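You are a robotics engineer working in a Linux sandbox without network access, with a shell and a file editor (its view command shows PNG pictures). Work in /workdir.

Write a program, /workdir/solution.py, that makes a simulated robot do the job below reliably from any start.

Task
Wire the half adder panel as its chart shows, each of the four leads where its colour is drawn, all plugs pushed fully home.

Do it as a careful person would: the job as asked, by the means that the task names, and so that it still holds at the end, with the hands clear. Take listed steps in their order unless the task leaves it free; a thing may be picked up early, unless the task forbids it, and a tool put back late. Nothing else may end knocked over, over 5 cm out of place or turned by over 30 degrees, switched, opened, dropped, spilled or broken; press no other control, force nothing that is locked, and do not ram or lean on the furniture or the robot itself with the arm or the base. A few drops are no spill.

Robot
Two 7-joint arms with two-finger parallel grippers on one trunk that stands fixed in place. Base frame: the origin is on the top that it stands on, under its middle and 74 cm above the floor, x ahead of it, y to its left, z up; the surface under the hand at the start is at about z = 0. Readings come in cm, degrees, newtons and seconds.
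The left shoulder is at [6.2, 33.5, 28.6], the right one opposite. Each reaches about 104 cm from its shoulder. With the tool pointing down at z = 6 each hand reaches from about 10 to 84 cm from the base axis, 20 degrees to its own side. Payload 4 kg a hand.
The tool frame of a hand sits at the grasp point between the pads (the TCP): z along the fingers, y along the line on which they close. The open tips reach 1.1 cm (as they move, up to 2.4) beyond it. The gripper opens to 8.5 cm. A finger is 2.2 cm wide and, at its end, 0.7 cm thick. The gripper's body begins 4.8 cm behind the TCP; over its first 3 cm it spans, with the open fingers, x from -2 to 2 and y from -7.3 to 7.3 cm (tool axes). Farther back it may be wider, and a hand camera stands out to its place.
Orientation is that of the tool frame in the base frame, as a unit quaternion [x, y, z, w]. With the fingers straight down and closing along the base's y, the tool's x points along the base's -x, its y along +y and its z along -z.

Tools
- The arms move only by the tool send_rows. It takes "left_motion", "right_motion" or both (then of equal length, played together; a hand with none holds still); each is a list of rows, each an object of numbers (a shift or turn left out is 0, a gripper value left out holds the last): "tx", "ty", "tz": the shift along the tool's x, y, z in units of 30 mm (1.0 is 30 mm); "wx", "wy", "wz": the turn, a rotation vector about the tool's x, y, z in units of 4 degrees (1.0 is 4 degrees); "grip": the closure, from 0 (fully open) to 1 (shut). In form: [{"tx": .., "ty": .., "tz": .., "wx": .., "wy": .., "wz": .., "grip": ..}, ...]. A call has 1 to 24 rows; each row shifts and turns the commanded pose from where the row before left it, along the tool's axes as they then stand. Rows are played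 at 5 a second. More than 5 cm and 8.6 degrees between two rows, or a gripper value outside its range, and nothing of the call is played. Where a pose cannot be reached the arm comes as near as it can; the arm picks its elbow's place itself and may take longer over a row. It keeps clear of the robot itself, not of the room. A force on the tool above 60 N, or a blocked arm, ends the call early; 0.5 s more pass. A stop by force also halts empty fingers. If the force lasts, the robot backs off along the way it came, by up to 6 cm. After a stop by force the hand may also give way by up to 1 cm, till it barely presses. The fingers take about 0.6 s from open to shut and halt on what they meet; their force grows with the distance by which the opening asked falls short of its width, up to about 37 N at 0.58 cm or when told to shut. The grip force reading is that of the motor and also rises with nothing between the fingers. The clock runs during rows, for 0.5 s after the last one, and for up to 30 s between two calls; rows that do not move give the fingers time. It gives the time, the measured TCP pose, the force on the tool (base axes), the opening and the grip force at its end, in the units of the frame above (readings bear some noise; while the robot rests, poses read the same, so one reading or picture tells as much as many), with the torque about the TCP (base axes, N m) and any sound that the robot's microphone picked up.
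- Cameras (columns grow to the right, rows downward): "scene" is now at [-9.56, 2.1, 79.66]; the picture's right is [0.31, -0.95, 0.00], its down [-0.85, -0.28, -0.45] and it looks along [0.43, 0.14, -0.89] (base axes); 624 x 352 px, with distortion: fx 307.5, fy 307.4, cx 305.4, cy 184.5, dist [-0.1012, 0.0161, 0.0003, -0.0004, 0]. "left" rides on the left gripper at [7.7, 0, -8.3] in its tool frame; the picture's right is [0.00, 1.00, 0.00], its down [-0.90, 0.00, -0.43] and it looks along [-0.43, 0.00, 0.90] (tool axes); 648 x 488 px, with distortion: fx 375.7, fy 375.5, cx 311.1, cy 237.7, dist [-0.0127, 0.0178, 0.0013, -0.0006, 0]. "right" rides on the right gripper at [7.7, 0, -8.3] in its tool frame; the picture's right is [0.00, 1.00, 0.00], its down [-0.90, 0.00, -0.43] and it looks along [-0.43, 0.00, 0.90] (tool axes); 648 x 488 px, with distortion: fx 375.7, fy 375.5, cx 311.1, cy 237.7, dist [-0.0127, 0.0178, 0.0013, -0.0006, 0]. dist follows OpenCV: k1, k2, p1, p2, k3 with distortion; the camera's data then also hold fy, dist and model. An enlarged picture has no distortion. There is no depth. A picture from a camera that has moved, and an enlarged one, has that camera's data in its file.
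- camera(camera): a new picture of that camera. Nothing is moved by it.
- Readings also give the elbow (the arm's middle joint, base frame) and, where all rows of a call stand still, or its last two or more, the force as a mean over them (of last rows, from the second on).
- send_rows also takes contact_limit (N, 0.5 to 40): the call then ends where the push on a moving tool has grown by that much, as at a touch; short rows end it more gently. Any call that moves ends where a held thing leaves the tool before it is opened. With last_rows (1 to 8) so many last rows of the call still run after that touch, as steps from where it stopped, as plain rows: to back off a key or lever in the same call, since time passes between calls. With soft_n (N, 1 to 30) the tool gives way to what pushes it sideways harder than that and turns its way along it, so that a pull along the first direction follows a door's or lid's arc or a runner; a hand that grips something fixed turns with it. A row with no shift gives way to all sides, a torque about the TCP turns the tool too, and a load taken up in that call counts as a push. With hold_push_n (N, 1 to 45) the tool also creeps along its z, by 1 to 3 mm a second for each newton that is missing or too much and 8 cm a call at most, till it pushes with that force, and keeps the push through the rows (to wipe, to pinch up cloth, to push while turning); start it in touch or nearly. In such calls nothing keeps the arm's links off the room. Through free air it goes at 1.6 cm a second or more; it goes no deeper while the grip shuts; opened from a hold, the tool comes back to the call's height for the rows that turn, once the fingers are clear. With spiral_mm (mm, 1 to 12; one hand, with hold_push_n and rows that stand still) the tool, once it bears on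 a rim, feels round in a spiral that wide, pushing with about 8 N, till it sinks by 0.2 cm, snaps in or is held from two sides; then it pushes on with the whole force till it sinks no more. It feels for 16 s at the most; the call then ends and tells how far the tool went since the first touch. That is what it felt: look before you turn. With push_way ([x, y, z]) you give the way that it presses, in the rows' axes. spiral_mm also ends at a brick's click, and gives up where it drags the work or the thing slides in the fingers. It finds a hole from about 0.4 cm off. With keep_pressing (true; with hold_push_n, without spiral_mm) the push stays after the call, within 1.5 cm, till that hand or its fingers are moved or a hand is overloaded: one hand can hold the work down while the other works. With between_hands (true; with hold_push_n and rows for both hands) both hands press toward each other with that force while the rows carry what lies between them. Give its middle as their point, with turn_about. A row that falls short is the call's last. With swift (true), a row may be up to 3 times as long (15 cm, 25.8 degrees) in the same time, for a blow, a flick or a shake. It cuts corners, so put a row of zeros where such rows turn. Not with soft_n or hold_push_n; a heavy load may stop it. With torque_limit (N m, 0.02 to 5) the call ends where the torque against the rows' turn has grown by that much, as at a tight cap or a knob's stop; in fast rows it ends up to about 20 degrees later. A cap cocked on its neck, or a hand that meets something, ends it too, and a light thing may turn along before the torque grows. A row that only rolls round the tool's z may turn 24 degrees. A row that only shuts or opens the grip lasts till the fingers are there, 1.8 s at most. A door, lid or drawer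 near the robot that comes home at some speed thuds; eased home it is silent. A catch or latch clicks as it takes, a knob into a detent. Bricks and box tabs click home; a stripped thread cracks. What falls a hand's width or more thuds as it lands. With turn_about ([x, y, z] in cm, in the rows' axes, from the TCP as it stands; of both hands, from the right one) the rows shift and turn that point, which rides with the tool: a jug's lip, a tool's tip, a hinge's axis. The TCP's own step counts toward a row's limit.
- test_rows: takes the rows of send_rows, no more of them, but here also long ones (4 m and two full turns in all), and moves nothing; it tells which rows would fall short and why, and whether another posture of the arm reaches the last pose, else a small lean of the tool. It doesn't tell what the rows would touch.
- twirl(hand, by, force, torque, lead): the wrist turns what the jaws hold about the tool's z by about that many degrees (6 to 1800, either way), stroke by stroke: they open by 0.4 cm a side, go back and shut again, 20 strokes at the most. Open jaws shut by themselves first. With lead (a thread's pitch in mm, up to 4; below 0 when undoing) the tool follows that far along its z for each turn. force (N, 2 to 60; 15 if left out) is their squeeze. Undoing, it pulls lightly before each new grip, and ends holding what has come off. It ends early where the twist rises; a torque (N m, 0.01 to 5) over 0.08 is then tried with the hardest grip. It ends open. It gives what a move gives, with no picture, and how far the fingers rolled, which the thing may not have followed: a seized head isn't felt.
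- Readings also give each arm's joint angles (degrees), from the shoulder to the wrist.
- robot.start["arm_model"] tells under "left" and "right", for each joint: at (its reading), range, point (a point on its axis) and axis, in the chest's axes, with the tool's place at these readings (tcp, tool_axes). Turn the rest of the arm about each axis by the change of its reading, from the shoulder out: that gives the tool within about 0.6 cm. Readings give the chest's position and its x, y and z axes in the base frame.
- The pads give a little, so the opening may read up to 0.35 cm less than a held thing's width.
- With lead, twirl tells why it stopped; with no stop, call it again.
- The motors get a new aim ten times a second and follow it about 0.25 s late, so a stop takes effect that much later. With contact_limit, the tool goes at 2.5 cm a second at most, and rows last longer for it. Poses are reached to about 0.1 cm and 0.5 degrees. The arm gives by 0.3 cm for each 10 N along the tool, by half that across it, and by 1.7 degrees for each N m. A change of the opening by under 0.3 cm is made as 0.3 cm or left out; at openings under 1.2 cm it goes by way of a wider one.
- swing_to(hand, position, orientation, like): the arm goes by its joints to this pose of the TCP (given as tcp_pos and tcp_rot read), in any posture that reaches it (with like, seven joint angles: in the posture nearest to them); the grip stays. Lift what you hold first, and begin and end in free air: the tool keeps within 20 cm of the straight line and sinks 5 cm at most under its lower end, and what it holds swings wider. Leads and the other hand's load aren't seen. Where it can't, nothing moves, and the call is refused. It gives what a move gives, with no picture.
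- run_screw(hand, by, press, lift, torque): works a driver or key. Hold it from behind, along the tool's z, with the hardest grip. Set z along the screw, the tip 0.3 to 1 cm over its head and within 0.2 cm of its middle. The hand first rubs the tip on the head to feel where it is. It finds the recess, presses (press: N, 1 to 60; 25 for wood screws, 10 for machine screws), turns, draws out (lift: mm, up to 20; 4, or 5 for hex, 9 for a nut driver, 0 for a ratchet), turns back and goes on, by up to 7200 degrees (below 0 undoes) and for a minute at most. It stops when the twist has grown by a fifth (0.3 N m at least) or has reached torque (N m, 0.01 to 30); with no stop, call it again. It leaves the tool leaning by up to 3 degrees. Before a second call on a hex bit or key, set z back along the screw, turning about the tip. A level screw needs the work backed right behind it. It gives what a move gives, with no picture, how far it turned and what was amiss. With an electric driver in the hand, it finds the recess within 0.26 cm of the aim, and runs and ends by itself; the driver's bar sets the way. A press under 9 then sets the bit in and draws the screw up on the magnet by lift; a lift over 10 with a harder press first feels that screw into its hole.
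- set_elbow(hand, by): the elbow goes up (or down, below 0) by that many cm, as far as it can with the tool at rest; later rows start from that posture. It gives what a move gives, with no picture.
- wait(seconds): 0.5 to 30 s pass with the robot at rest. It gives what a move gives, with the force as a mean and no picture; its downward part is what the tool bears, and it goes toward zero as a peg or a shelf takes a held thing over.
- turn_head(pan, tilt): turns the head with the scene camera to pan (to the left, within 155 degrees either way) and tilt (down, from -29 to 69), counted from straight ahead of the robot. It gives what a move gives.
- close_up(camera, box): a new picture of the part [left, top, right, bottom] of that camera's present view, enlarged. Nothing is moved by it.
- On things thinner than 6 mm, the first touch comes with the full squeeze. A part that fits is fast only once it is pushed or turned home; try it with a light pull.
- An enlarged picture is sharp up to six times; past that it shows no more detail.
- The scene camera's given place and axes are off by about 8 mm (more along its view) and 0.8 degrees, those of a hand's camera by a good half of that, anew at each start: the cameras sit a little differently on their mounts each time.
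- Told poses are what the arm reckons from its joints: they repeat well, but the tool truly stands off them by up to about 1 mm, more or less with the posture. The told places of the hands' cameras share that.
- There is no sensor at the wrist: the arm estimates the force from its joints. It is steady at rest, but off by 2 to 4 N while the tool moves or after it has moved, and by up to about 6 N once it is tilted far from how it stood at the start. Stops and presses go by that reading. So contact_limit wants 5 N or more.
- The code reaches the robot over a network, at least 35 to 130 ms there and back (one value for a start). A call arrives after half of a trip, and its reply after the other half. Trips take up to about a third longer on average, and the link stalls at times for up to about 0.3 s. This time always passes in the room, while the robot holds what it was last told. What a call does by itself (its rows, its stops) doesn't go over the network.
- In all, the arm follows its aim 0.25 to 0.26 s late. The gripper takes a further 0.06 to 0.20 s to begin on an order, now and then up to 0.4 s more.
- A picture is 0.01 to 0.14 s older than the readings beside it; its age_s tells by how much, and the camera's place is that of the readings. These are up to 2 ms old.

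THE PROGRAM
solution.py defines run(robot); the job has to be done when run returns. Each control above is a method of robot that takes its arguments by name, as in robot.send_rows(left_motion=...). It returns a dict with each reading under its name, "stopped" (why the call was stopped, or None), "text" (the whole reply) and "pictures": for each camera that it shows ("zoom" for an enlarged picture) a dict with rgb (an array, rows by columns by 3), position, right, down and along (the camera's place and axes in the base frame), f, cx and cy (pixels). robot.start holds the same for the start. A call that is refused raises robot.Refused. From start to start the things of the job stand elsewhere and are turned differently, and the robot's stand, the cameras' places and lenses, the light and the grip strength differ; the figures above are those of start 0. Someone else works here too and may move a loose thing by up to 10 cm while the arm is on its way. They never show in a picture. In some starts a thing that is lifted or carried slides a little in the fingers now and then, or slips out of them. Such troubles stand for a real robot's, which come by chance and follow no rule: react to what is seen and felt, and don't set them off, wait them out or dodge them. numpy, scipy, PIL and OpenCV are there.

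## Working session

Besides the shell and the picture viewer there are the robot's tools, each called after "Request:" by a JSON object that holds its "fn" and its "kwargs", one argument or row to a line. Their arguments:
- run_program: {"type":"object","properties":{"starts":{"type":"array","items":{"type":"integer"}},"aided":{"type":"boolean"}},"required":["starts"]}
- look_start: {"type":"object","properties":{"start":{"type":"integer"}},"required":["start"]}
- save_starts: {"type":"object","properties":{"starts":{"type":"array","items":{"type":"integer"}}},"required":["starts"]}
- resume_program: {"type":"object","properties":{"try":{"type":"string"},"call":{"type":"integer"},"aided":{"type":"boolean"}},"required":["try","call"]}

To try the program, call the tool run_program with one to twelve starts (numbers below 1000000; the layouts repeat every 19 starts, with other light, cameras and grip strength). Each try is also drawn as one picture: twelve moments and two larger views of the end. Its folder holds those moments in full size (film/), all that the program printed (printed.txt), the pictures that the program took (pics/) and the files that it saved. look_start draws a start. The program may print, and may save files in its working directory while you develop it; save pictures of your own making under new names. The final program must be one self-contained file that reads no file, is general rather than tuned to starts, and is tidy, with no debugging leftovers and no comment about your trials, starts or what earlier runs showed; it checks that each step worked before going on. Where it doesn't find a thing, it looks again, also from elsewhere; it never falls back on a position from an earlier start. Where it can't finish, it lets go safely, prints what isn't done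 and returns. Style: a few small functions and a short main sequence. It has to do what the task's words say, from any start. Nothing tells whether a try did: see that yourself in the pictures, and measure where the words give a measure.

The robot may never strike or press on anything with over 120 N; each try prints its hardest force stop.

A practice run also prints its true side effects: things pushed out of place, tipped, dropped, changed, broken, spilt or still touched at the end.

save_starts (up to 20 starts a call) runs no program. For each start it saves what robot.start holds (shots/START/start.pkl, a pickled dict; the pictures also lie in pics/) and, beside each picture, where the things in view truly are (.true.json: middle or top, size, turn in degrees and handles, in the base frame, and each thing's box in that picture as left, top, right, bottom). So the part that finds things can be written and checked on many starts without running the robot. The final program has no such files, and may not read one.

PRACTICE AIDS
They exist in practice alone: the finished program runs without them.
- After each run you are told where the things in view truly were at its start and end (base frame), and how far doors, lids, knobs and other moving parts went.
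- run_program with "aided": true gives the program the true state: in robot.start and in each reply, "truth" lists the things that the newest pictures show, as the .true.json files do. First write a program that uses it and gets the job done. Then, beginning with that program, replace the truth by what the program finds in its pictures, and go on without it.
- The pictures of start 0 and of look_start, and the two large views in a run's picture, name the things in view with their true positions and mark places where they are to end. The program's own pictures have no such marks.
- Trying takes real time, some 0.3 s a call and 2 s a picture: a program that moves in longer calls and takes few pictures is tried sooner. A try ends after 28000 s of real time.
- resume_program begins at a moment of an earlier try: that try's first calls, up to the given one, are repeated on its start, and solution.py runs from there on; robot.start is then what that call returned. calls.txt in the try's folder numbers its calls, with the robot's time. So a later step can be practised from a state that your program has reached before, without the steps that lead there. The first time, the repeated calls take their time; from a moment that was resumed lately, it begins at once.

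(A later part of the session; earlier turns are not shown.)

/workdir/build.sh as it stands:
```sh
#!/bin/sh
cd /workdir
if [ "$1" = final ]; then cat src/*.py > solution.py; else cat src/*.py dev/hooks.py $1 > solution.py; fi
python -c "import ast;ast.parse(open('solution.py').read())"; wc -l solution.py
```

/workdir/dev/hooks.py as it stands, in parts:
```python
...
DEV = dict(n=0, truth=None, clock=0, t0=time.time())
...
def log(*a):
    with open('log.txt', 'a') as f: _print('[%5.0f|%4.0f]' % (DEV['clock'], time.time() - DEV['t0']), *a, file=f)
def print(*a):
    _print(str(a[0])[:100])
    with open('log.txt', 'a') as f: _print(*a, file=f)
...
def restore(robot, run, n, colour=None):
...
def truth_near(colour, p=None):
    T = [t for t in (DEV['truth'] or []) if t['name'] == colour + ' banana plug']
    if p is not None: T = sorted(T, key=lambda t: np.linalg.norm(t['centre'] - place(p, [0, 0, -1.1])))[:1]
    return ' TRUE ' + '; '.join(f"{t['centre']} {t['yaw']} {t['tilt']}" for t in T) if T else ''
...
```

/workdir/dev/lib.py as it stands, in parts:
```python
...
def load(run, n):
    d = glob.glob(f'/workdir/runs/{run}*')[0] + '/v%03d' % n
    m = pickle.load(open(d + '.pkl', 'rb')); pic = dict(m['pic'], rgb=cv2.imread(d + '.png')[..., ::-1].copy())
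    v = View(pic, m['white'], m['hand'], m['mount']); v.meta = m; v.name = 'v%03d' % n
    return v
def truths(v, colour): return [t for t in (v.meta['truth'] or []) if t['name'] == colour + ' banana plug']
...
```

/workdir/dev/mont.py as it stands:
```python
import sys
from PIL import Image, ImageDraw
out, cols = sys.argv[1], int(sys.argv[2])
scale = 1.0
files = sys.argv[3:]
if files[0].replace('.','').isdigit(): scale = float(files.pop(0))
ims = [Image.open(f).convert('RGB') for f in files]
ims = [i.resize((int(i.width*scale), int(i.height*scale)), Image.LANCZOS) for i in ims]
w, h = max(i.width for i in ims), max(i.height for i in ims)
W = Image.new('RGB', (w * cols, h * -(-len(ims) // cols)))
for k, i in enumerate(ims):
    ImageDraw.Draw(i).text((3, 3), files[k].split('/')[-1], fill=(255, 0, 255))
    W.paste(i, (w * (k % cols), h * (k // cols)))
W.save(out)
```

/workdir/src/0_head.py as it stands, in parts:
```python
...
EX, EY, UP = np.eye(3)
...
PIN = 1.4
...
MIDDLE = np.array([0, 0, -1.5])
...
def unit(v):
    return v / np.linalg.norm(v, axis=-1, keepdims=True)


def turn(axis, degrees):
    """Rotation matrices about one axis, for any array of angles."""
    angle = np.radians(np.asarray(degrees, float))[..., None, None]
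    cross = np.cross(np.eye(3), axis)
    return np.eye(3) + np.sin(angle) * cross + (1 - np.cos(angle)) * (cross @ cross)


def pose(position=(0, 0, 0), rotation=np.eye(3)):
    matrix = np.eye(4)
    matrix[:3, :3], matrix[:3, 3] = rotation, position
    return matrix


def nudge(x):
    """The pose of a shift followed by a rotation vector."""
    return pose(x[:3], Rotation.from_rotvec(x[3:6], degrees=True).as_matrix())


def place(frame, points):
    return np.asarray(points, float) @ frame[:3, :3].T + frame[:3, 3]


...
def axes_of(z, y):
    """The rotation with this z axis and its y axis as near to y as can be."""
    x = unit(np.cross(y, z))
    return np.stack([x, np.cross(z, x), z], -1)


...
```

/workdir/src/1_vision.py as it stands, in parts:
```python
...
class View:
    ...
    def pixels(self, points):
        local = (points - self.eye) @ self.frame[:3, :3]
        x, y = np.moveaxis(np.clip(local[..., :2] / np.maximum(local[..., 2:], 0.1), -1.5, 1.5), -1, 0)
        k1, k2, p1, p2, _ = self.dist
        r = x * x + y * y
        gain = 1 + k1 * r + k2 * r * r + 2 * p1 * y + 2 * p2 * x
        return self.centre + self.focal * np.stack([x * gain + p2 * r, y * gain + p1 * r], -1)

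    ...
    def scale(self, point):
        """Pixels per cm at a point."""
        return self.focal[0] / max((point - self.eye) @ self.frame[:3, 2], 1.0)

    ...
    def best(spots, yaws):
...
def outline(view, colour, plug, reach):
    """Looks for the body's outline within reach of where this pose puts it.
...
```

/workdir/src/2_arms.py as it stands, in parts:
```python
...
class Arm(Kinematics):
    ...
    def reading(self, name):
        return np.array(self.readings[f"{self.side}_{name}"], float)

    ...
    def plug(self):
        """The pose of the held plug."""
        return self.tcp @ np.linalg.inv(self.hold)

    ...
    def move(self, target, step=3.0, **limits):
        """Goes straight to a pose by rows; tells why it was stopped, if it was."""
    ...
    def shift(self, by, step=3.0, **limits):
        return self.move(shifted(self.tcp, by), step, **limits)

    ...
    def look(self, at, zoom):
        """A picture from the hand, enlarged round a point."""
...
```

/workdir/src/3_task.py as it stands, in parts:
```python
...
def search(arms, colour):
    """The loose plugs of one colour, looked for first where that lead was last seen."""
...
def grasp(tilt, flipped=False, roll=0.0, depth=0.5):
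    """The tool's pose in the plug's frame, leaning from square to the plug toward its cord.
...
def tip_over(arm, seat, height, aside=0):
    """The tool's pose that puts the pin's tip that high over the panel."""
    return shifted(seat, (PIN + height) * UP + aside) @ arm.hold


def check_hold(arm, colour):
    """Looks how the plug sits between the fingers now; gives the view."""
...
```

```bash
cd /workdir; d=runs/014_start0; python dev/mont.py pics/m.png 3 0.8 $d/v043.png $d/v044.png $d/v045.png $d/v078.png $d/v079.png $d/v080.png; sed -n '/23[4-9]\./,/28[0-9]\./p' $d/calls.txt | cut -c1-200 | head -60
```

```text
127 234.6 s send_rows
128 234.7 s close_up
129 235.8 s send_rows
130 235.9 s close_up
131 236.8 s send_rows
132 237.6 s send_rows
133 240.8 s send_rows
134 241.7 s send_rows
135 242.6 s send_rows
136 243.4 s send_rows
137 247.1 s send_rows
138 247.9 s send_rows
139 248.7 s send_rows
140 249.6 s send_rows
141 252.8 s send_rows
142 253.6 s send_rows
143 254.6 s send_rows
144 255.5 s send_rows
145 258.7 s send_rows
146 259.5 s send_rows
147 260.3 s send_rows
148 261.1 s send_rows
149 264.3 s send_rows
150 265.2 s send_rows
151 266.1 s send_rows
152 266.9 s send_rows
153 270.1 s send_rows
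154 270.9 s send_rows
155 271.7 s send_rows
156 272.5 s send_rows
157 275.8 s send_rows
158 276.6 s send_rows
159 280.4 s send_rows
707 1234.6 s send_rows
708 1234.7 s close_up
709 1235.7 s send_rows
710 1237.9 s send_rows
711 1238.9 s send_rows
712 1244.0 s swing_to
713 1244.1 s camera
714 1245.5 s send_rows
715 1245.7 s camera
716 1247.3 s send_rows
717 1247.4 s camera
718 1252.5 s swing_to
719 1252.6 s close_up
720 1254.3 s send_rows
721 1254.4 s close_up
722 1255.8 s send_rows
723 1256.0 s close_up
724 1262.1 s swing_to
725 1266.7 s swing_to
726 1266.8 s close_up
727 1268.2 s send_rows
728 1268.3 s close_up
729 1272.5 s send_rows
730 1272.6 s close_up
731 1275.4 s send_rows
732 1276.6 s send_rows
733 1281.7 s send_rows
```

View /workdir/pics/m.png

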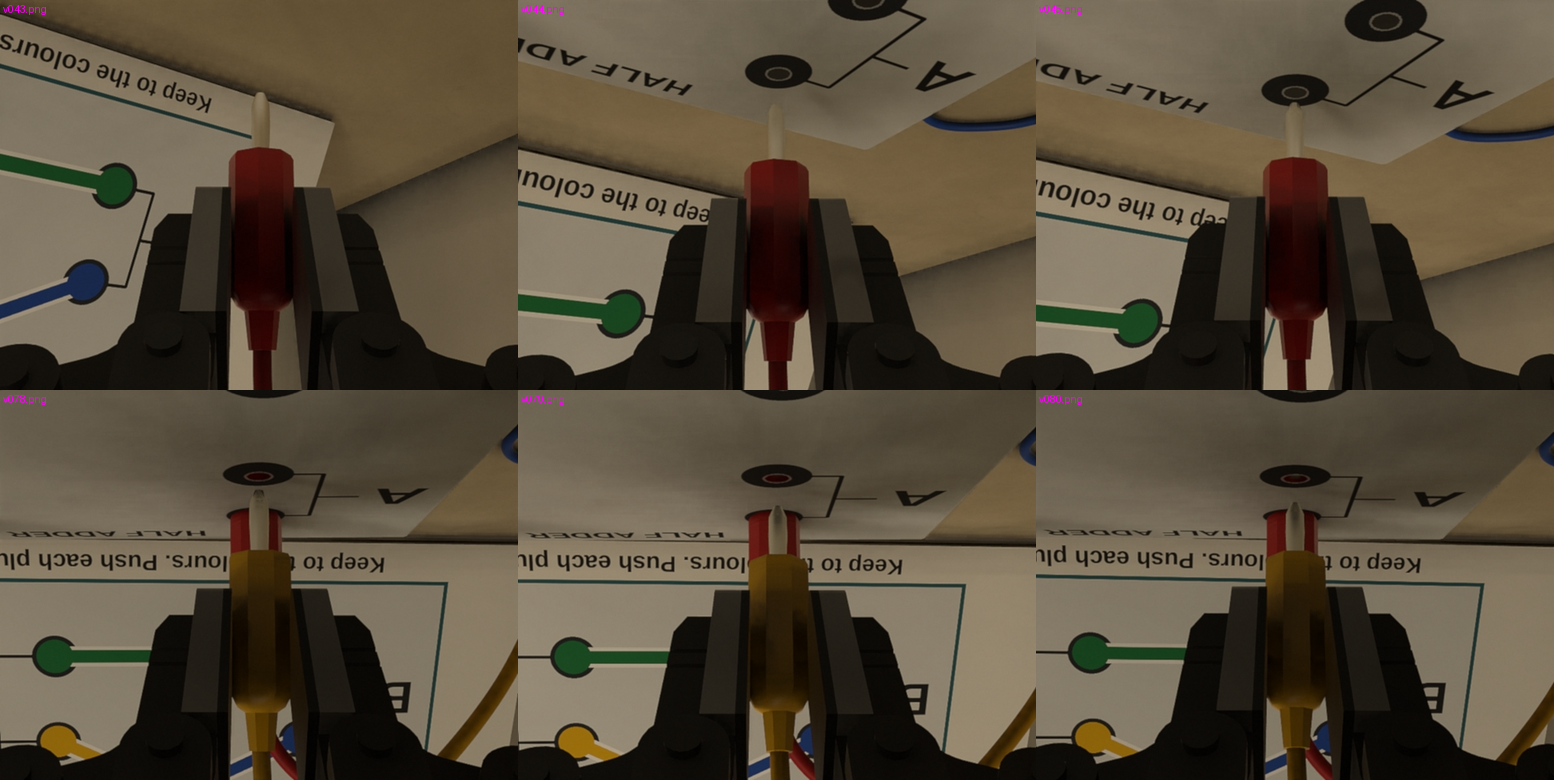

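```bash
cd /workdir; cat dev/x_spiral.py; cat > dev/x_probe.py <<'EOF'
def run(robot):
    arms, arm, room = restore(robot, '014_start0', 45, None)
    DEV['colour']='red'
    arm.hold = grasp(40)
    for _ in range(3): check_hold(arm, 'red')
    seat = pose([37.98,17.27,3.39], arm.plug[:3,:3])
    x = unit(seat[:3,0]*[1,1,0]); seat = pose(seat[:3,3], axes_of(-UP, np.cross(-UP, x)))
    log(seat, arm.plug, arm.hold)
    for offset in (0, 0.17, -0.17, 0.34, -0.34):
        for height in (0.3, 0.2):
            arm.move(tip_over(arm, seat, height, offset * seat[:3, 0]))
        arm.look(seat[:3,3], 4); log('above', offset, arm.plug[:3,3]-seat[:3,3]-PIN*UP, arm.reading('contact_force'), truth_near('red', arm.plug))
        arm.shift(-0.85 * UP, 0.07, contact_limit=11)
        arm.look(seat[:3,3], 4); log('down', offset, arm.plug[:3,3]-seat[:3,3]-PIN*UP, arm.reading('contact_force'), truth_near('red', arm.plug))
        arm.shift(0.5 * UP)
EOF
./build.sh dev/x_probe.py
```

```text
def run(robot):
    colour = 'red'
    arms, arm, room = restore(robot, '012_start8', 16, colour)
    plug = arm.tcp @ np.linalg.inv(arm.hold)
    seat = pose([27.93, 8.7, 3.38], axes_of(-UP, plug[:3, 1]))
    at = lambda h, d=np.zeros(3): shifted(seat, (PIN + h) * UP + d) @ arm.hold
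    X, Y = seat[:3, 0], seat[:3, 1]
    side = arm.tcp[:3, 1]
    arm.move(at(1.0, -1.2 * side)); check_hold(arm, colour)
    arm.move(at(0.1, -1.2 * side), contact_limit=8); check_hold(arm, colour)
    arm.move(at(0.1, 2.5 * side), contact_limit=10); check_hold(arm, colour)
    arm.move(at(1.0, 2.5 * side)); arm.move(at(1.0)); check_hold(arm, colour)
    arm.move(at(0.3)); check_hold(arm, colour)
    for d in (0.25 * X, -0.25 * X, 0.2 * Y + 0.2 * X, 0 * X):
        arm.move(at(0.3, d)); log('offset', d, 'F0', arm.reading('contact_force'))
        way = (arm.tcp[:3, :3].T @ -UP).tolist()
        r = arm.call('send_rows', right_motion=[{}] * 3, hold_push_n=24, spiral_mm=5, push_way=way)
        log(r['text'][:900].replace('\n', ' | ')); log('plug', desc(arm.tcp @ np.linalg.inv(arm.hold)), 'F', arm.reading('contact_force'))
        check_hold(arm, colour)
        arm.move(at(1.0), 0.3); check_hold(arm, colour)
1374 solution.py
```

Request:
{"fn": "resume_program", "kwargs": {
  "try": "014_start0",
  "call": 130,
  "aided": true
}}

```text
start 0: the program ran to its end; ended at 268 s after 34 calls; force stops 0; side effects: ha red lead a is still touched; picture: runs/015_start0/film.png
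truly, at the start (base frame, cm): red patch lead middle [45.6, -5.8, 0.3]; red banana plug middle [36.5, -3.2, 0.6], turned -100.0 degrees; red banana plug middle [35.7, -7.1, 0.6], turned -100.0 degrees; yellow patch lead middle [25.9, 24.9, 0.3]; yellow banana plug middle [15.3, 22.6, 0.6], turned -67.0 degrees; yellow banana plug middle [16.8, 18.8, 0.6], turned -67.0 degrees; blue patch lead middle [35.7, 28.8, 0.4]; blue banana plug middle [25.8, 34.2, 0.6], turned -107.0 degrees; blue banana plug middle [24.9, 29.1, 0.6], turned -107.0 degrees; green patch lead middle [26.2, -6.9, 0.3]; green banana plug middle [16.8, -1.4, 0.6], turned -110.0 degrees; green banana plug middle [15.4, -5.2, 0.6], turned -110.0 degrees; half adder chart middle [61.7, 10.3, 13.3], turned -95.0 degrees; iron core middle [43.5, -29.0, 3.5], turned -85.0 degrees; blue coil middle [27.0, -30.4, 2.3], turned -95.0 degrees; thumb nut middle [35.5, -33.0, 0.8], turned 90.0 degrees
truly, at the end (base frame, cm): red patch lead middle [36.5, 15.3, 14.3]; red banana plug middle [38.3, 17.5, 5.9], turned -74.0 degrees; red banana plug middle [37.9, 8.8, 4.5], turned 15.0 degrees; yellow patch lead middle [25.9, 24.9, 0.3]; yellow banana plug middle [15.3, 22.6, 0.6], turned -67.0 degrees; yellow banana plug middle [16.8, 18.8, 0.6], turned -67.0 degrees; blue patch lead middle [35.7, 28.8, 0.4]; blue banana plug middle [25.8, 34.2, 0.6], turned -107.0 degrees; blue banana plug middle [24.9, 29.1, 0.6], turned -107.0 degrees; green patch lead middle [26.2, -6.9, 0.3]; green banana plug middle [16.8, -1.4, 0.6], turned -110.0 degrees; green banana plug middle [15.4, -5.2, 0.6], turned -110.0 degrees; half adder chart middle [61.7, 10.3, 13.3], turned -95.0 degrees
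```

```bash
cd /workdir; d=runs/015_start0; cat $d/log.txt | cut -c1-230; python dev/mont.py pics/m.png 4 0.6 $d/v00[4-9].png $d/v01[0-1].png
```

```text
[  237| 195]  fit ['v001'] [0.53] c=[37.76 17.13  6.3 ] yaw=-60.5 tilt=10.1 d [0.   0.01 0.17] [-0.1  0. ]  TRUE [37.8, 17.1, 6.3] -76.0 4
[  237| 196]  fit ['v002'] [0.47] c=[37.78 17.12  6.3 ] yaw=-56.0 tilt=10.0 d [-0.   -0.04 -0.01] [ 0.8 -0.1]  TRUE [37.8, 17.1, 6.3] -76.0 4
[  237| 197]  fit ['v003'] [0.56] c=[37.81 17.07  6.35] yaw=-56.8 tilt=9.9 d [ 0.   -0.05 -0.04] [-0.1 -0. ]  TRUE [37.8, 17.1, 6.3] -76.0 4
[  237| 197] [[-0.87 -0.5  -0.   37.98]
 [-0.5   0.87 -0.   17.27]
 [ 0.    0.   -1.    3.39]
 [ 0.    0.    0.    1.  ]] [[-0.85 -0.5  -0.14 37.65]
 [-0.49  0.87 -0.09 16.97]
 [ 0.17 -0.01 -0.98  5.26]
 [ 0.    0.    0.    1.  ]] [[ 0.64 -0.   -0.76  2.  ]
 [ 0.01  1.    0.01  0.05]
 [ 0.76 -0.01  0.64 -3.01]
 [ 0.    0.    0.    1.  ]]
[  240| 201] above 0 [ 0.05 -0.04  0.22] [-0.1  1.3  1.6]  TRUE [38.0, 17.3, 6.1] -76.0 5
[  243| 205] down 0 [0.09 0.02 0.04] [-2.7 -1.5 11.4]  TRUE [38.0, 17.3, 5.9] -76.0 6
[  246| 209] above 0.17 [-0.13 -0.08  0.21] [-2.2  1.1  0.7]  TRUE [37.8, 17.2, 6.1] -76.0 5
[  249| 214] down 0.17 [-0.17 -0.11 -0.01] [-3.  -1.  10.7]  TRUE [37.8, 17.2, 5.8] -76.0 6
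[  252| 219] above -0.17 [0.14 0.1  0.22] [-0.8  1.9  0.8]  TRUE [38.1, 17.4, 6.1] -75.0 5
[  255| 222]   STOP right send_rows stopped in row 13 (right hand): the force on the tool changed by as much as was asked; the commanded pose now lies on the row's line, as far along as  [ 62.5  48.  -17.9 118.2 121.1  51.4  24.9]
[  255| 223] down -0.17 [0.17 0.11 0.05] [-0.8  0.7  2.9]  TRUE [38.1, 17.4, 5.9] -75.0 5
[  258| 227] above 0.34 [-0.33 -0.2   0.24] [-1.   0.9  1.5]  TRUE [37.6, 17.1, 6.1] -75.0 4
[  261| 235] down 0.34 [-0.23 -0.18 -0.38] [1.4 0.1 7. ]  TRUE [37.7, 17.1, 5.5] -74.0 5
[  264| 239] above -0.34 [0.33 0.1  0.26] [-1.   1.9  2.4]  TRUE [38.2, 17.4, 6.1] -74.0 6
[  267| 243] down -0.34 [0.36 0.17 0.02] [-2.1 -1.  12.2]  TRUE [38.3, 17.5, 5.9] -74.0 6
```

View /workdir/pics/m.png

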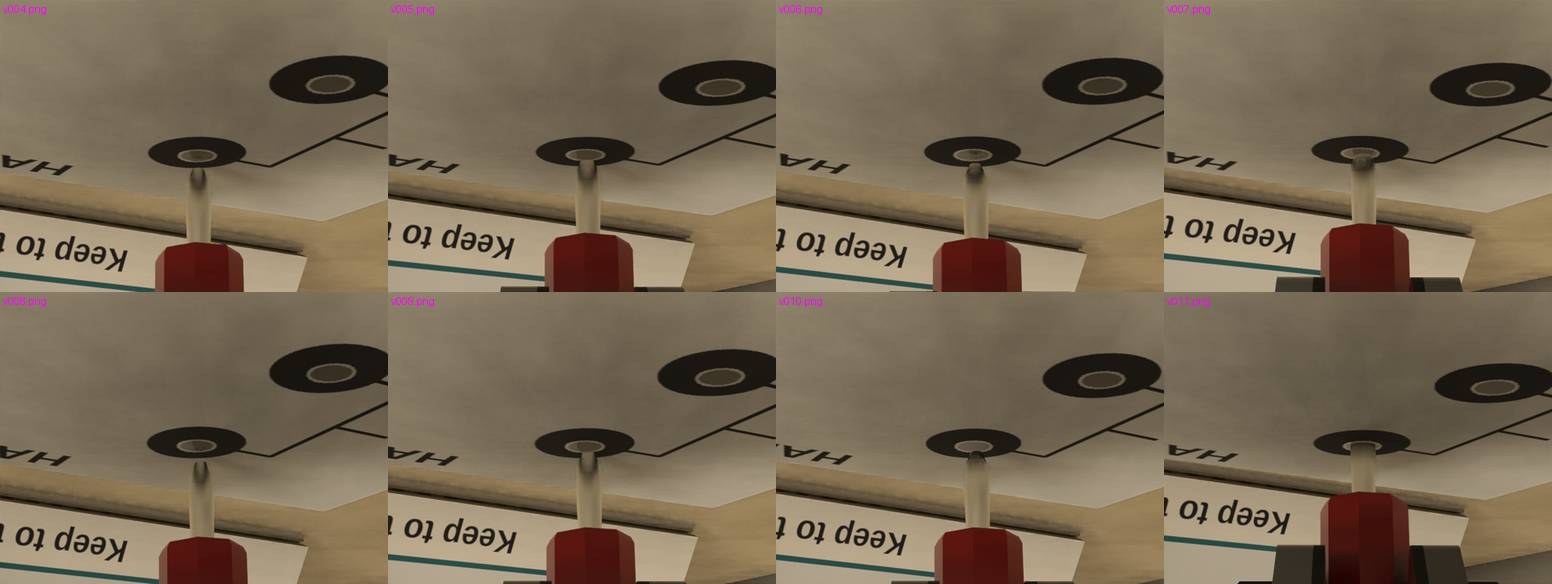

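```bash
cd /workdir; sed -i 's/grasp(40)/grasp(50)/; s/(0, 0.17, -0.17, 0.34, -0.34)/(0, 0.17, -0.17, 0.34, -0.34, 0.51, -0.51)/; s/range(3): check/range(1): check/' dev/x_probe.py; ./build.sh dev/x_probe.py
```

```text
1374 solution.py
```

Request:
{"fn": "resume_program", "kwargs": {
  "try": "014_start0",
  "call": 130,
  "aided": true
}}

```text
start 0: the program ran to its end; ended at 280 s after 44 calls; force stops 0; side effects: ha red lead a is still touched; picture: runs/016_start0/film.png
truly, at the start (base frame, cm): red patch lead middle [45.6, -5.8, 0.3]; red banana plug middle [36.5, -3.2, 0.6], turned -100.0 degrees; red banana plug middle [35.7, -7.1, 0.6], turned -100.0 degrees; yellow patch lead middle [25.9, 24.9, 0.3]; yellow banana plug middle [15.3, 22.6, 0.6], turned -67.0 degrees; yellow banana plug middle [16.8, 18.8, 0.6], turned -67.0 degrees; blue patch lead middle [35.7, 28.8, 0.4]; blue banana plug middle [25.8, 34.2, 0.6], turned -107.0 degrees; blue banana plug middle [24.9, 29.1, 0.6], turned -107.0 degrees; green patch lead middle [26.2, -6.9, 0.3]; green banana plug middle [16.8, -1.4, 0.6], turned -110.0 degrees; green banana plug middle [15.4, -5.2, 0.6], turned -110.0 degrees; half adder chart middle [61.7, 10.3, 13.3], turned -95.0 degrees; iron core middle [43.5, -29.0, 3.5], turned -85.0 degrees; blue coil middle [27.0, -30.4, 2.3], turned -95.0 degrees; thumb nut middle [35.5, -33.0, 0.8], turned 90.0 degrees
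truly, at the end (base frame, cm): red patch lead middle [38.7, 16.3, 14.1]; red banana plug middle [38.1, 17.2, 5.8], turned -65.0 degrees; red banana plug middle [37.9, 8.8, 4.5], turned 15.0 degrees; yellow patch lead middle [25.9, 24.9, 0.3]; yellow banana plug middle [15.3, 22.6, 0.6], turned -67.0 degrees; yellow banana plug middle [16.8, 18.8, 0.6], turned -67.0 degrees; blue patch lead middle [35.7, 28.8, 0.4]; blue banana plug middle [25.8, 34.2, 0.6], turned -107.0 degrees; blue banana plug middle [24.9, 29.1, 0.6], turned -107.0 degrees; green patch lead middle [26.2, -6.9, 0.3]; green banana plug middle [16.8, -1.4, 0.6], turned -110.0 degrees; green banana plug middle [15.4, -5.2, 0.6], turned -110.0 degrees; half adder chart middle [61.7, 10.3, 13.3], turned -95.0 degrees
```

```bash
cd /workdir; d=runs/016_start0; cat $d/log.txt | cut -c1-130; python dev/mont.py pics/m.png 4 0.6 $d/v00[2-9].png $d/v01[0-3].png
```

```text
[  237|   4]  fit ['v001'] [0.74] c=[37.93 17.26  6.25] yaw=19.1 tilt=0.2 d [0.   0.04 0.25] [ 0.1 -0. ]  TRUE [37.8, 17.1, 6.3] -
[  237|   4] [[-0.87 -0.5  -0.   37.98]
 [-0.5   0.87 -0.   17.27]
 [ 0.    0.   -1.    3.39]
 [ 0.    0.    0.    1.  ]] [[-0.87 -0.5   0.   37.93]
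 [-0.5   0.87 -0.   17.25]
 [ 0.   -0.   -1.    5.15]
 [ 0.    0.    0.    1.  ]] [[ 0.77 -0.   -0.64  1.85]
 [ 0.    1.    0.   -0.04]
 [ 0.64 -0.    0.77 -3.42]
 [ 0.    0.    0.    1.  ]]
[  239|   7] above 0 [ 0.07 -0.02  0.15] [0.1 0.9 0.8]  TRUE [37.9, 17.1, 6.1] -76.0 4
[  243|  12]   STOP right send_rows stopped in row 13 (right hand): the force on the tool changed by as much as was asked; the com
[  243|  13] down 0 [ 0.11  0.02 -0.06] [-0.3  1.4  2.9]  TRUE [37.9, 17.1, 5.9] -75.0 6
[  245|  18] above 0.17 [-0.11  0.02  0.26] [-1.4  1.6  1.6]  TRUE [37.7, 17.1, 6.2] -75.0 6
[  249|  22] down 0.17 [-0.11  0.04 -0.05] [-3.1  0.8 10.6]  TRUE [37.7, 17.1, 5.9] -75.0 6
[  251|  27] above -0.17 [0.1  0.07 0.21] [-0.8  2.   0.1]  TRUE [37.9, 17.2, 6.2] -75.0 6
[  255|  31] down -0.17 [ 0.24  0.23 -0.06] [-1.8 -0.5  8.8]  TRUE [38.0, 17.3, 5.9] -74.0 8
[  257|  35] above 0.34 [-0.31 -0.21  0.23] [0.6 1.  0.4]  TRUE [37.5, 16.9, 6.2] -74.0 8
[  261|  40] down 0.34 [-0.2  -0.12 -0.1 ] [-0.6  0.2  9.1]  TRUE [37.5, 16.9, 5.9] -73.0 10
[  264|  44] above -0.34 [0.32 0.15 0.21] [-0.7  1.1  1.8]  TRUE [38.0, 17.2, 6.2] -73.0 10
[  267|  48] down -0.34 [ 0.39  0.23 -0.11] [-0.6  0.7  9.5]  TRUE [38.1, 17.3, 5.9] -71.0 11
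[  270|  52] above 0.51 [-0.41 -0.25  0.16] [0.1 1.4 1.4]  TRUE [37.3, 16.8, 6.1] -71.0 11
[  273|  57] down 0.51 [-0.25 -0.08 -0.16] [ 0.3 -0.1  9. ]  TRUE [37.4, 16.9, 5.8] -68.0 14
[  276|  61] above -0.51 [0.49 0.28 0.21] [-1.1  1.4  0.7]  TRUE [38.1, 17.3, 6.2] -66.0 14
[  279|  65] down -0.51 [ 0.53  0.22 -0.16] [ 0.1 -0.4  8.2]  TRUE [38.2, 17.2, 5.8] -65.0 15
```

View /workdir/pics/m.png

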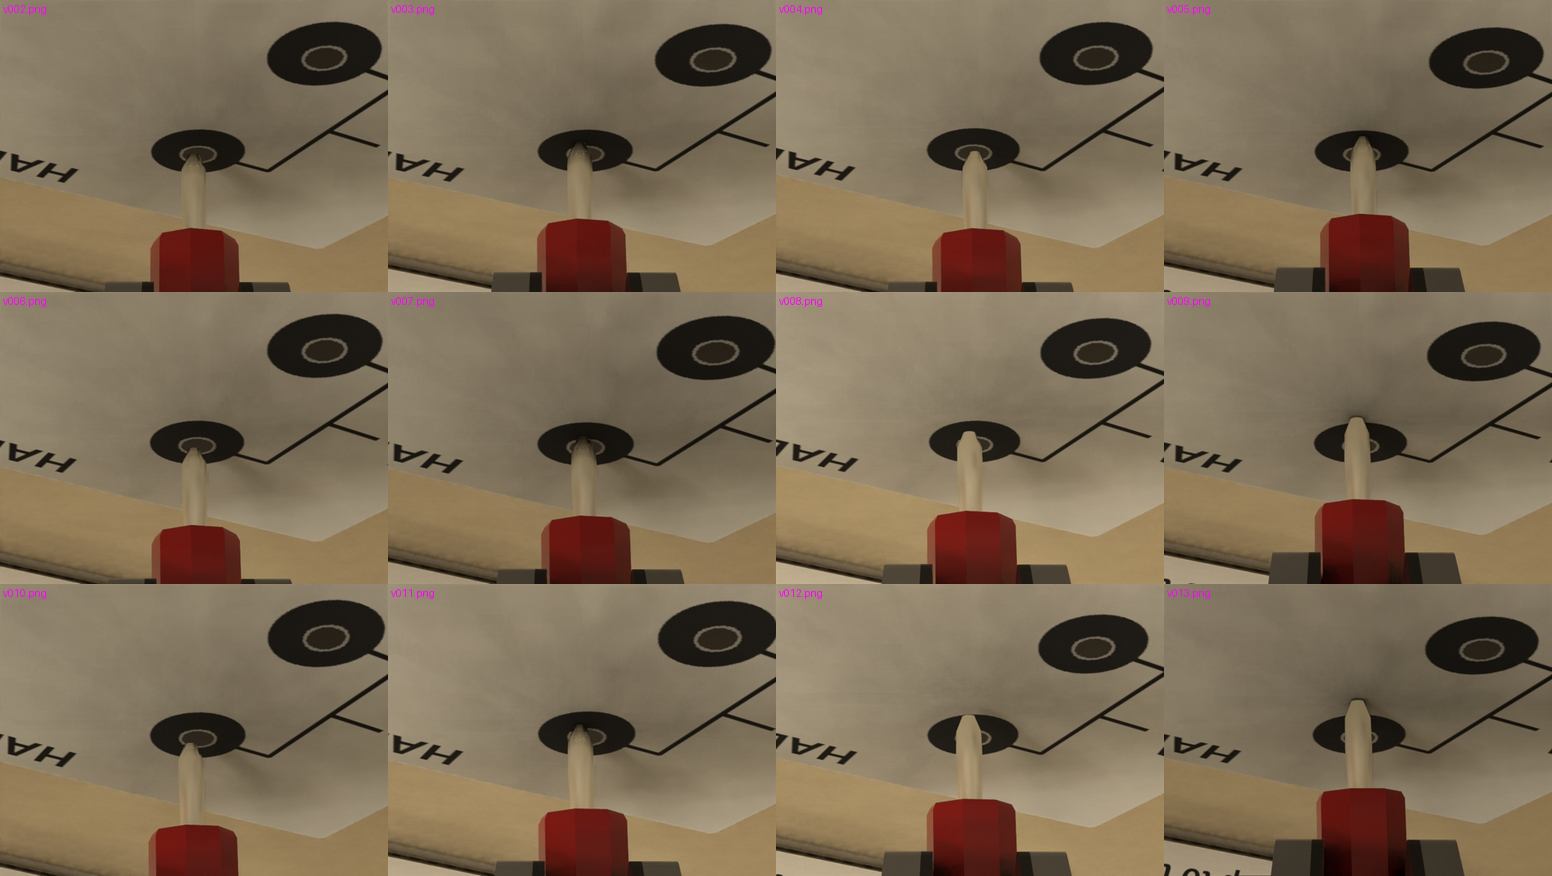

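```bash
cd /workdir; python - <<'EOF'
import cv2,numpy as np
ims=[]
for f in ['016_start0/v002','016_start0/v009','016_start0/v013','015_start0/v004','015_start0/v011','016_start0/v003']:
    im=cv2.imread('runs/'+f+'.png')[170:488,200:440]
    im=(255*np.clip(im/170,0,1)**0.7).astype(np.uint8)
    ims.append(cv2.resize(im,None,fx=2,fy=2,interpolation=cv2.INTER_CUBIC))
cv2.imwrite('pics/m.png',np.vstack([np.hstack(ims[:3]),np.hstack(ims[3:])]))
EOF
python - <<'EOF'
import re,glob
# width, true tilt at first low check, outcome
for f in sorted(glob.glob('/workdir/runs/014*/log.txt')):
    L=open(f).read().split('\n'); out=[]; w=None
    for i,l in enumerate(L):
        m=re.search(r'\] +grip (\S+) (\S+)',l)
        if m: w=m.group(1)
        if 'sight_socket' in l:
            t=re.search(r'TRUE \[.*\] \S+ (\d+)',L[i-1])
            out.append('%s:%s'%(w,t.group(1) if t else '?'))
    print(f[-20:],' '.join(out))
EOF
```

```text
s/014_start0/log.txt 1.24:0 1.33:4 1.24:1 1.24:1 1.27:1 1.24:0 1.24:0 1.33:1 1.24:0 1.33:0 1.33:8
s/014_start1/log.txt 1.25:0 1.25:1 1.25:1 1.27:1 1.25:5 1.25:23 1.25:2 1.27:1 1.25:1 1.25:1 1.25:1
/014_start13/log.txt 1.25:1 1.25:1 1.25:1 1.25:1 1.29:3 1.25:0 1.25:1 1.25:9 1.09:10 1.32:2
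/014_start15/log.txt 1.24:1 1.24:1 1.32:3 1.28:1 1.24:6 1.24:0 1.28:12 1.24:1 1.24:3 1.24:1
/014_start18/log.txt 1.23:1 1.23:3 1.23:3 1.32:1 1.23:3 1.32:1 1.32:1
s/014_start2/log.txt 1.32:3 1.25:1 1.32:2 1.25:1 1.27:0 1.25:1 1.25:0
s/014_start6/log.txt 1.22:1 1.22:4 1.22:0 1.22:2 1.22:1 1.33:2 1.22:0 1.22:5
s/014_start8/log.txt 1.25:2 1.25:1 1.25:1 1.25:1 1.25:0 1.25:0 1.27:4 1.25:5 1.25:1
```

View /workdir/pics/m.png

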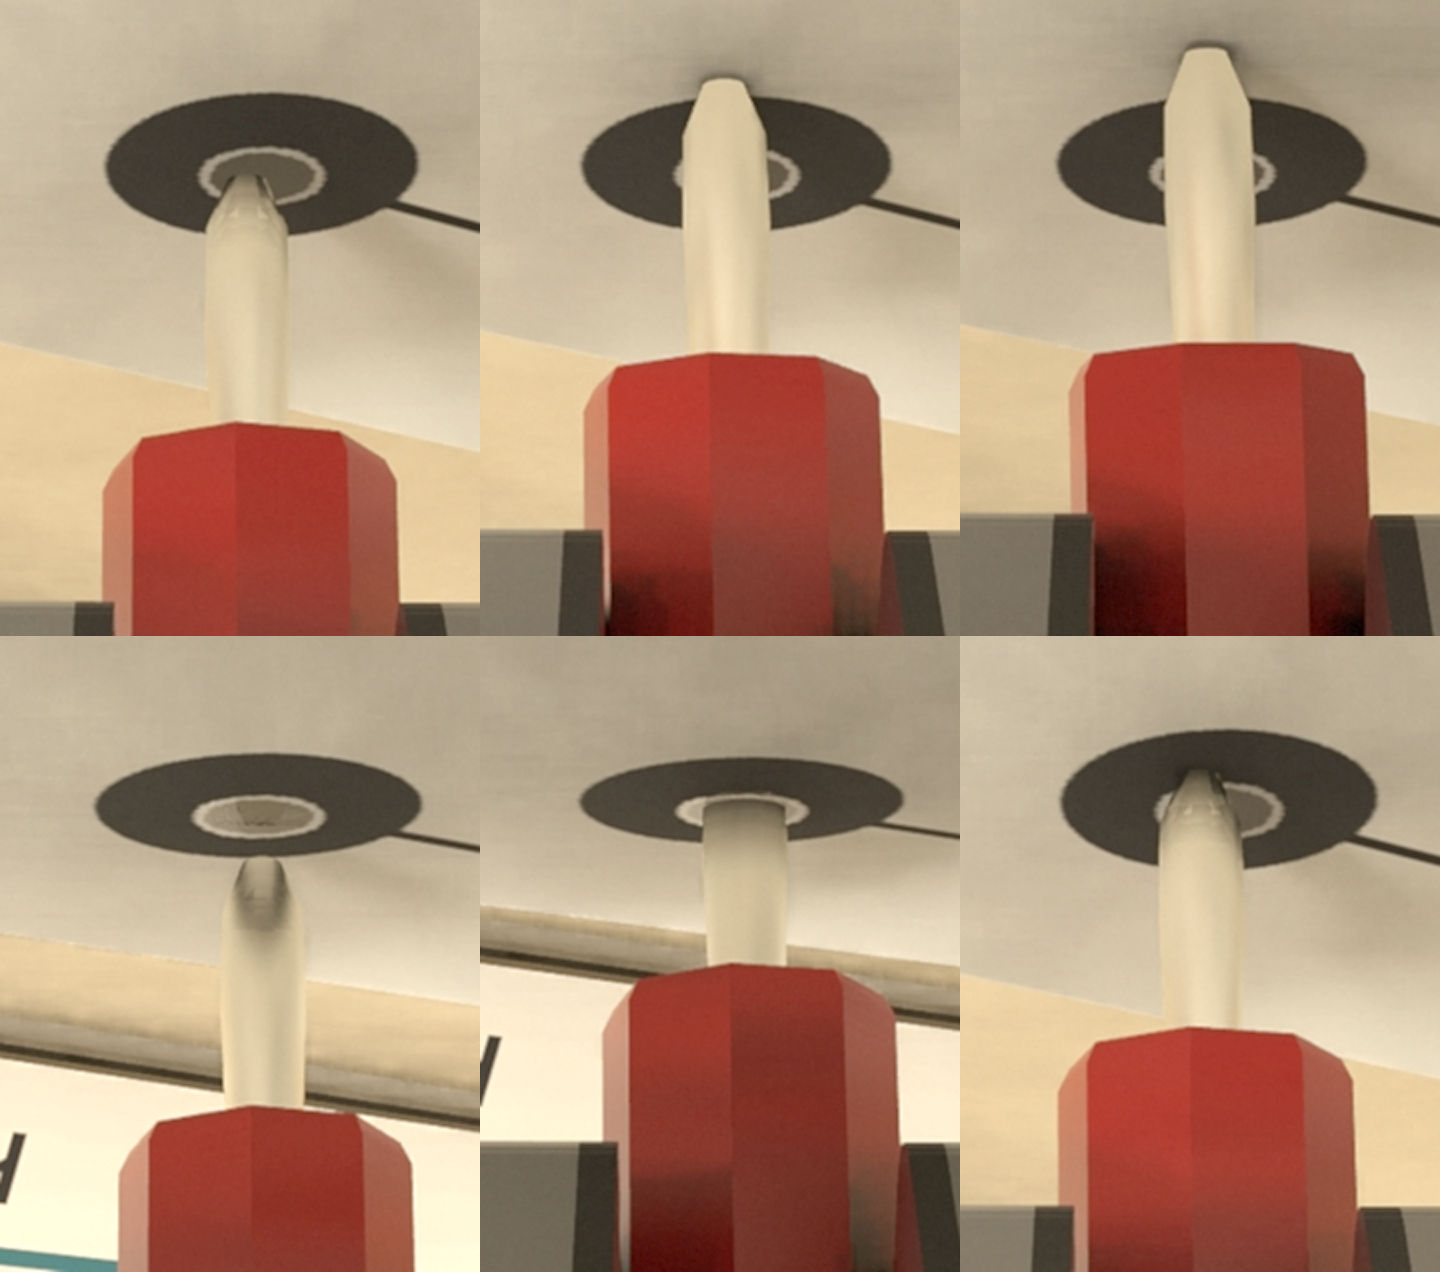

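```bash
cd /workdir; cat > dev/k3.py <<'EOF'
import sys,types; sys.path.insert(0,'dev')
from lib import *
import lib
def body(rings):
    return np.array([[r * np.cos(a) / np.cos(np.pi / 8), r * np.sin(a) / np.cos(np.pi / 8), z] for z, r in rings for a in np.pi / 8 + np.arange(8) * np.pi / 4])
def nose_fit(view,colour,guess,rf=0.55,ch=0.08,ro=0.61,L=0.6,slack=(0.15,0.1,0.5,2,15,30,0.02),starts=(0,15,-15)):
    NOSE=body(((0,rf),(-ch,ro),(-L,ro)))
    old=lib.BODY; lib.BODY=NOSE; best=None
    slack=np.array(slack)
    def moved(x): return guess@pose(MIDDLE)@nudge(np.append(x[:5],0))@pose(-MIDDLE,turn(UP,x[5]))
    for r0 in starts:
        x=np.zeros(7); x[5]=r0
        for reach in (0.3,0.15,0.06,0.04):
            P,E,N=outline(view,colour,moved(x),reach)
            keep=P[:,2]>-L+1e-6; P,E,N=P[keep],E[keep],N[keep]
            sc=view.scale(guess[:3,3])
            def gaps(x): return (((view.pixels(place(moved(x),P))-E)*N).sum(1)+x[6]*sc)
            def mis(x):
                g=gaps(x)/0.5
                return np.append(0.5*g/(1+(g/max(1.0,40*reach))**2)**0.45,x/slack)
            f=least_squares(mis,x,x_scale=slack,max_nfev=20); x=f.x
        g=gaps(x); score=np.exp(-0.5*(g/0.5)**2).sum()
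        if best is None or score>best[0]: best=(score,x,moved(x),np.median(np.abs(g)),len(g))
    lib.BODY=old
    return best
def start_guess(v,colour,tilt):
    g=v.hand@np.linalg.inv(grasp(tilt))
    return g
def world_pitch(p,v):
    away=unit((p[:3,3]-v.eye)*[1,1,0]); return np.degrees(np.arcsin(p[:3,2]@away))
if __name__=='__main__':
  for rf,ch in ((0.55,0.08),(0.57,0.08),(0.57,0.1),(0.55,0.1),(0.55,0.06)):
    print(rf,ch)
    for run,ns in (('016',range(2,16)),('015',range(4,14))):
      out=[];T=[];R=[];S=[]
      for n in ns:
        v=load(run,n); g=start_guess(v,'red',50)
        g=g@pose([0,0,0.25])
        b=nose_fit(v,'red',g,rf,ch)
        t=min(truths(v,'red'),key=lambda t:np.linalg.norm(t['centre']-g[:3,3]))
        out.append(world_pitch(b[2],v)); T.append(t['tilt']*(1 if run=='015' else -1)); R.append(b[3]); S.append(b[1])
      print(' err',(np.array(out)-T).round(1),'res %.2f'%np.mean(R),np.mean(S,0))
EOF
python dev/k3.py
```

```text
0.55 0.08
 err [-1.3 -0.3 -1.2 -1.  -0.9 -0.4 -1.2  0.6 -0.7 -2.  -0.7  0.6 -0.3 -1.8] res 0.18 [ 0.03 -0.02 -0.    0.49 10.09  8.32  0.01]
 err [-0.4 -2.3 -0.2 -3.5 -1.5 -0.8  0.2 -1.8 -0.4 -1.8] res 0.17 [ 0.02 -0.02  0.03  0.44  6.05 12.24  0.  ]
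0.57 0.08
 err [ 0.8  1.   0.3  0.5 -0.5  0.7  0.2  0.9  1.4  1.2  0.2  0.8 -0.7 -0.1] res 0.17 [ 0.02 -0.03 -0.01  0.62  8.86 10.51  0.01]
 err [ 0.  -0.1 -1.3 -2.6 -0.8  6.1  0.9 -1.2  0.3 -1. ] res 0.18 [ 0.01 -0.01  0.03  0.43  4.78 11.35  0.  ]
0.57 0.1
 err [ 0.3  0.6 -0.   0.1  0.1  4.3 -0.7  0.5  0.2  0.9  0.8  1.2 -0.4 -0.5] res 0.20 [ 0.   -0.02  0.01  0.41  8.83  9.99  0.  ]
 err [ 2.6  4.4  8.4  6.4  5.1  5.8  5.3 -0.6  0.4 -0.2] res 0.23 [-0.05  0.01  0.08  0.02  1.05 -1.46 -0.02]
0.55 0.1
 err [-1.3 -0.5 -1.5 -1.2 -1.6 -0.7 -1.4  0.9  1.3 -0.1  0.1  0.4 -0.9 -1.3] res 0.20 [ 0.02 -0.02  0.01  0.34  9.9   9.15  0.  ]
 err [-0.2  4.8 -1.7 -0.5 -0.2 -0.5  0.2 -1.5 -0.6  0.4] res 0.17 [ 0.01 -0.02  0.03  0.31  4.8   7.85  0.  ]
0.55 0.06
 err [-0.4 -0.  -0.5 -1.4 -1.8 -0.  -0.7  0.1  0.4  0.6 -0.5  0.7 -0.6 -0.7] res 0.17 [ 0.02 -0.02 -0.    0.63  9.68 10.15  0.01]
 err [-1.  -0.4 -0.6  0.4 -0.4 -1.1 -0.5 -1.7  0.8 -0.8] res 0.17 [ 0.01 -0.02  0.04  0.17  5.36 11.73  0.  ]
```

```bash
cd /workdir; cat > dev/k4.py <<'EOF'
import sys,re; sys.path.insert(0,'dev')
from k3 import *
def cases(pattern='/workdir/runs/014*'):
    C=[]
    for d in sorted(glob.glob(pattern)):
        L=open(d+'/log.txt').read().split('\n'); col=None
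        for i,l in enumerate(L):
            m=re.search(r'======== (\w+)',l)
            if m: col=m.group(1)
            if 'sight_socket' in l:
                for ll in (L[i-1],L[i+1]):
                    m=re.search(r"fit \['v(\d+)'\] \[(\S+)\] c=\[ *(\S+) +(\S+) +(\S+?) *\].*TRUE \[.*\] \S+ (\d+)",ll)
                    if m: C.append((d.split('/')[-1],int(m.group(1)),col,np.array([float(m.group(k)) for k in (3,4,5)]),int(m.group(6))))
    return C
def guess_of(v,c):
    return pose(c-1.1*UP,axes_of(-UP,-v.hand[:3,1]*-1))
if __name__=='__main__':
    C=cases(); print(len(C))
    V=[(load(r+'/' if 0 else r,n),col,c,t,r) for r,n,col,c,t in C[::2]]
    for rf,ch in ((0.55,0.08),(0.55,0.06),(0.56,0.06),(0.54,0.06)):
        res=[]
        for v,col,c,t,r in V:
            b=nose_fit(v,col,guess_of(v,c),rf,ch); res.append((t,world_pitch(b[2],v),b[3],b[0]))
        res=np.array(res); small=res[:,0]<=1
        print(rf,ch,'small: mean %.1f sd %.1f'%(res[small,1].mean(),res[small,1].std()),'res %.3f'%res[:,2].mean(),'score %.1f'%res[:,3].mean())
        print('  ',res[small,1].round(0)); print('  ',[(int(a),round(b)) for a,b,_,_ in res[~small]])
EOF
sed -i "s|d = glob.glob(f'/workdir/runs/{run}\*')\[0\]|d = sorted(glob.glob(f'/workdir/runs/{run}*'))[0]|" dev/lib.py; time python dev/k4.py
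```

```text
146
0.55 0.08 small: mean -1.1 sd 1.8 res 0.164 score 37.2
   [ 0. -0. -2. -1.  1. -0. -1. -1.  0. -1. -3. -1.  0. -1. -3. -1. -0. -1. -2. -3. -1.  2. -1. -1. -8. -2. -2. -2. -0. -2. -2.  2. -4. -1. -1. -1. -0. -0. -0.  1. -4. -1. -3. -1.
 -2.  4. -0. -1.]
   [(4, -5), (8, 8), (5, -3), (23, -13), (2, -3), (3, 2), (9, -10), (10, -8), (2, 9), (3, -3), (6, -7), (12, 11), (3, 0), (3, -4), (3, 13), (3, -2), (3, 1), (2, -3), (4, -4), (2, 6), (2, 5), (5, -3), (2, -2), (4, -5), (5, -7)]
0.55 0.06 small: mean -0.9 sd 1.8 res 0.180 score 36.7
   [  1.  -1.  -2.  -1.   0.   1.  -0.  -1.  -1.  -1.  -3.  -2.   1.  -1.  -4.  -2.   0.  -1.  -1.  -2.  -2.   2.  -1.  -1. -10.  -2.  -2.  -2.   0.  -1.  -1.   1.  -1.  -1.  -1.
  -1.  -0.  -0.  -1.   1.  -3.  -0.  -4.  -0.  -2.   2.   0.  -0.]
   [(4, -4), (8, 8), (5, -4), (23, -14), (2, -3), (3, 2), (9, -10), (10, -7), (2, -10), (3, -2), (6, -7), (12, 10), (3, 1), (3, -4), (3, 13), (3, -2), (3, -4), (2, -3), (4, -5), (2, 6), (2, 3), (5, -2), (2, -2), (4, -4), (5, -7)]
0.56 0.06 small: mean -1.5 sd 5.2 res 0.183 score 36.8
   [  1.  -1.  -1.  -0.   1.   0.   0.  -1.  -1.  -1.  -3.  -1.   1.  -1.  -4.  -1.   0.  -0.  -0.  -1.  -2.   2.  -1.  -1. -11.  -1.  -1.  -1.   0.  -1.  -1.   3.  -3.   0.  -0.
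  -1.   0.  -0.   0.   2.  -3.  -0.  -3.  -0.  -2. -35.   0.  -0.]
   [(4, -4), (8, 8), (5, -3), (23, -16), (2, -3), (3, 3), (9, -9), (10, -13), (2, -7), (3, -2), (6, -7), (12, 8), (3, 1), (3, -4), (3, 13), (3, -2), (3, -3), (2, -2), (4, -4), (2, 7), (2, 3), (5, -2), (2, -1), (4, -4), (5, -7)]
0.54 0.06 small: mean -1.4 sd 1.6 res 0.174 score 36.6
   [  1.  -1.  -2.  -1.  -1.  -0.  -1.  -1.  -1.  -2.  -3.  -2.   1.  -2.  -4.  -2.  -0.  -1.  -2.  -2.  -2.   2.  -1.  -1. -10.  -2.  -2.  -2.  -1.  -2.  -1.   1.  -1.  -1.  -1.
  -1.  -1.  -1.  -1.   1.  -4.  -0.  -4.  -1.  -2.  -1.  -1.  -1.]
   [(4, -4), (8, 6), (5, -5), (23, -14), (2, -3), (3, 2), (9, -10), (10, -7), (2, -10), (3, -3), (6, -8), (12, 9), (3, 1), (3, -4), (3, 13), (3, -2), (3, -4), (2, -3), (4, -5), (2, 6), (2, 3), (5, 3), (2, -2), (4, -4), (5, -8)]
real	0m40.774s
user	0m40.555s
sys	0m0.392s
```

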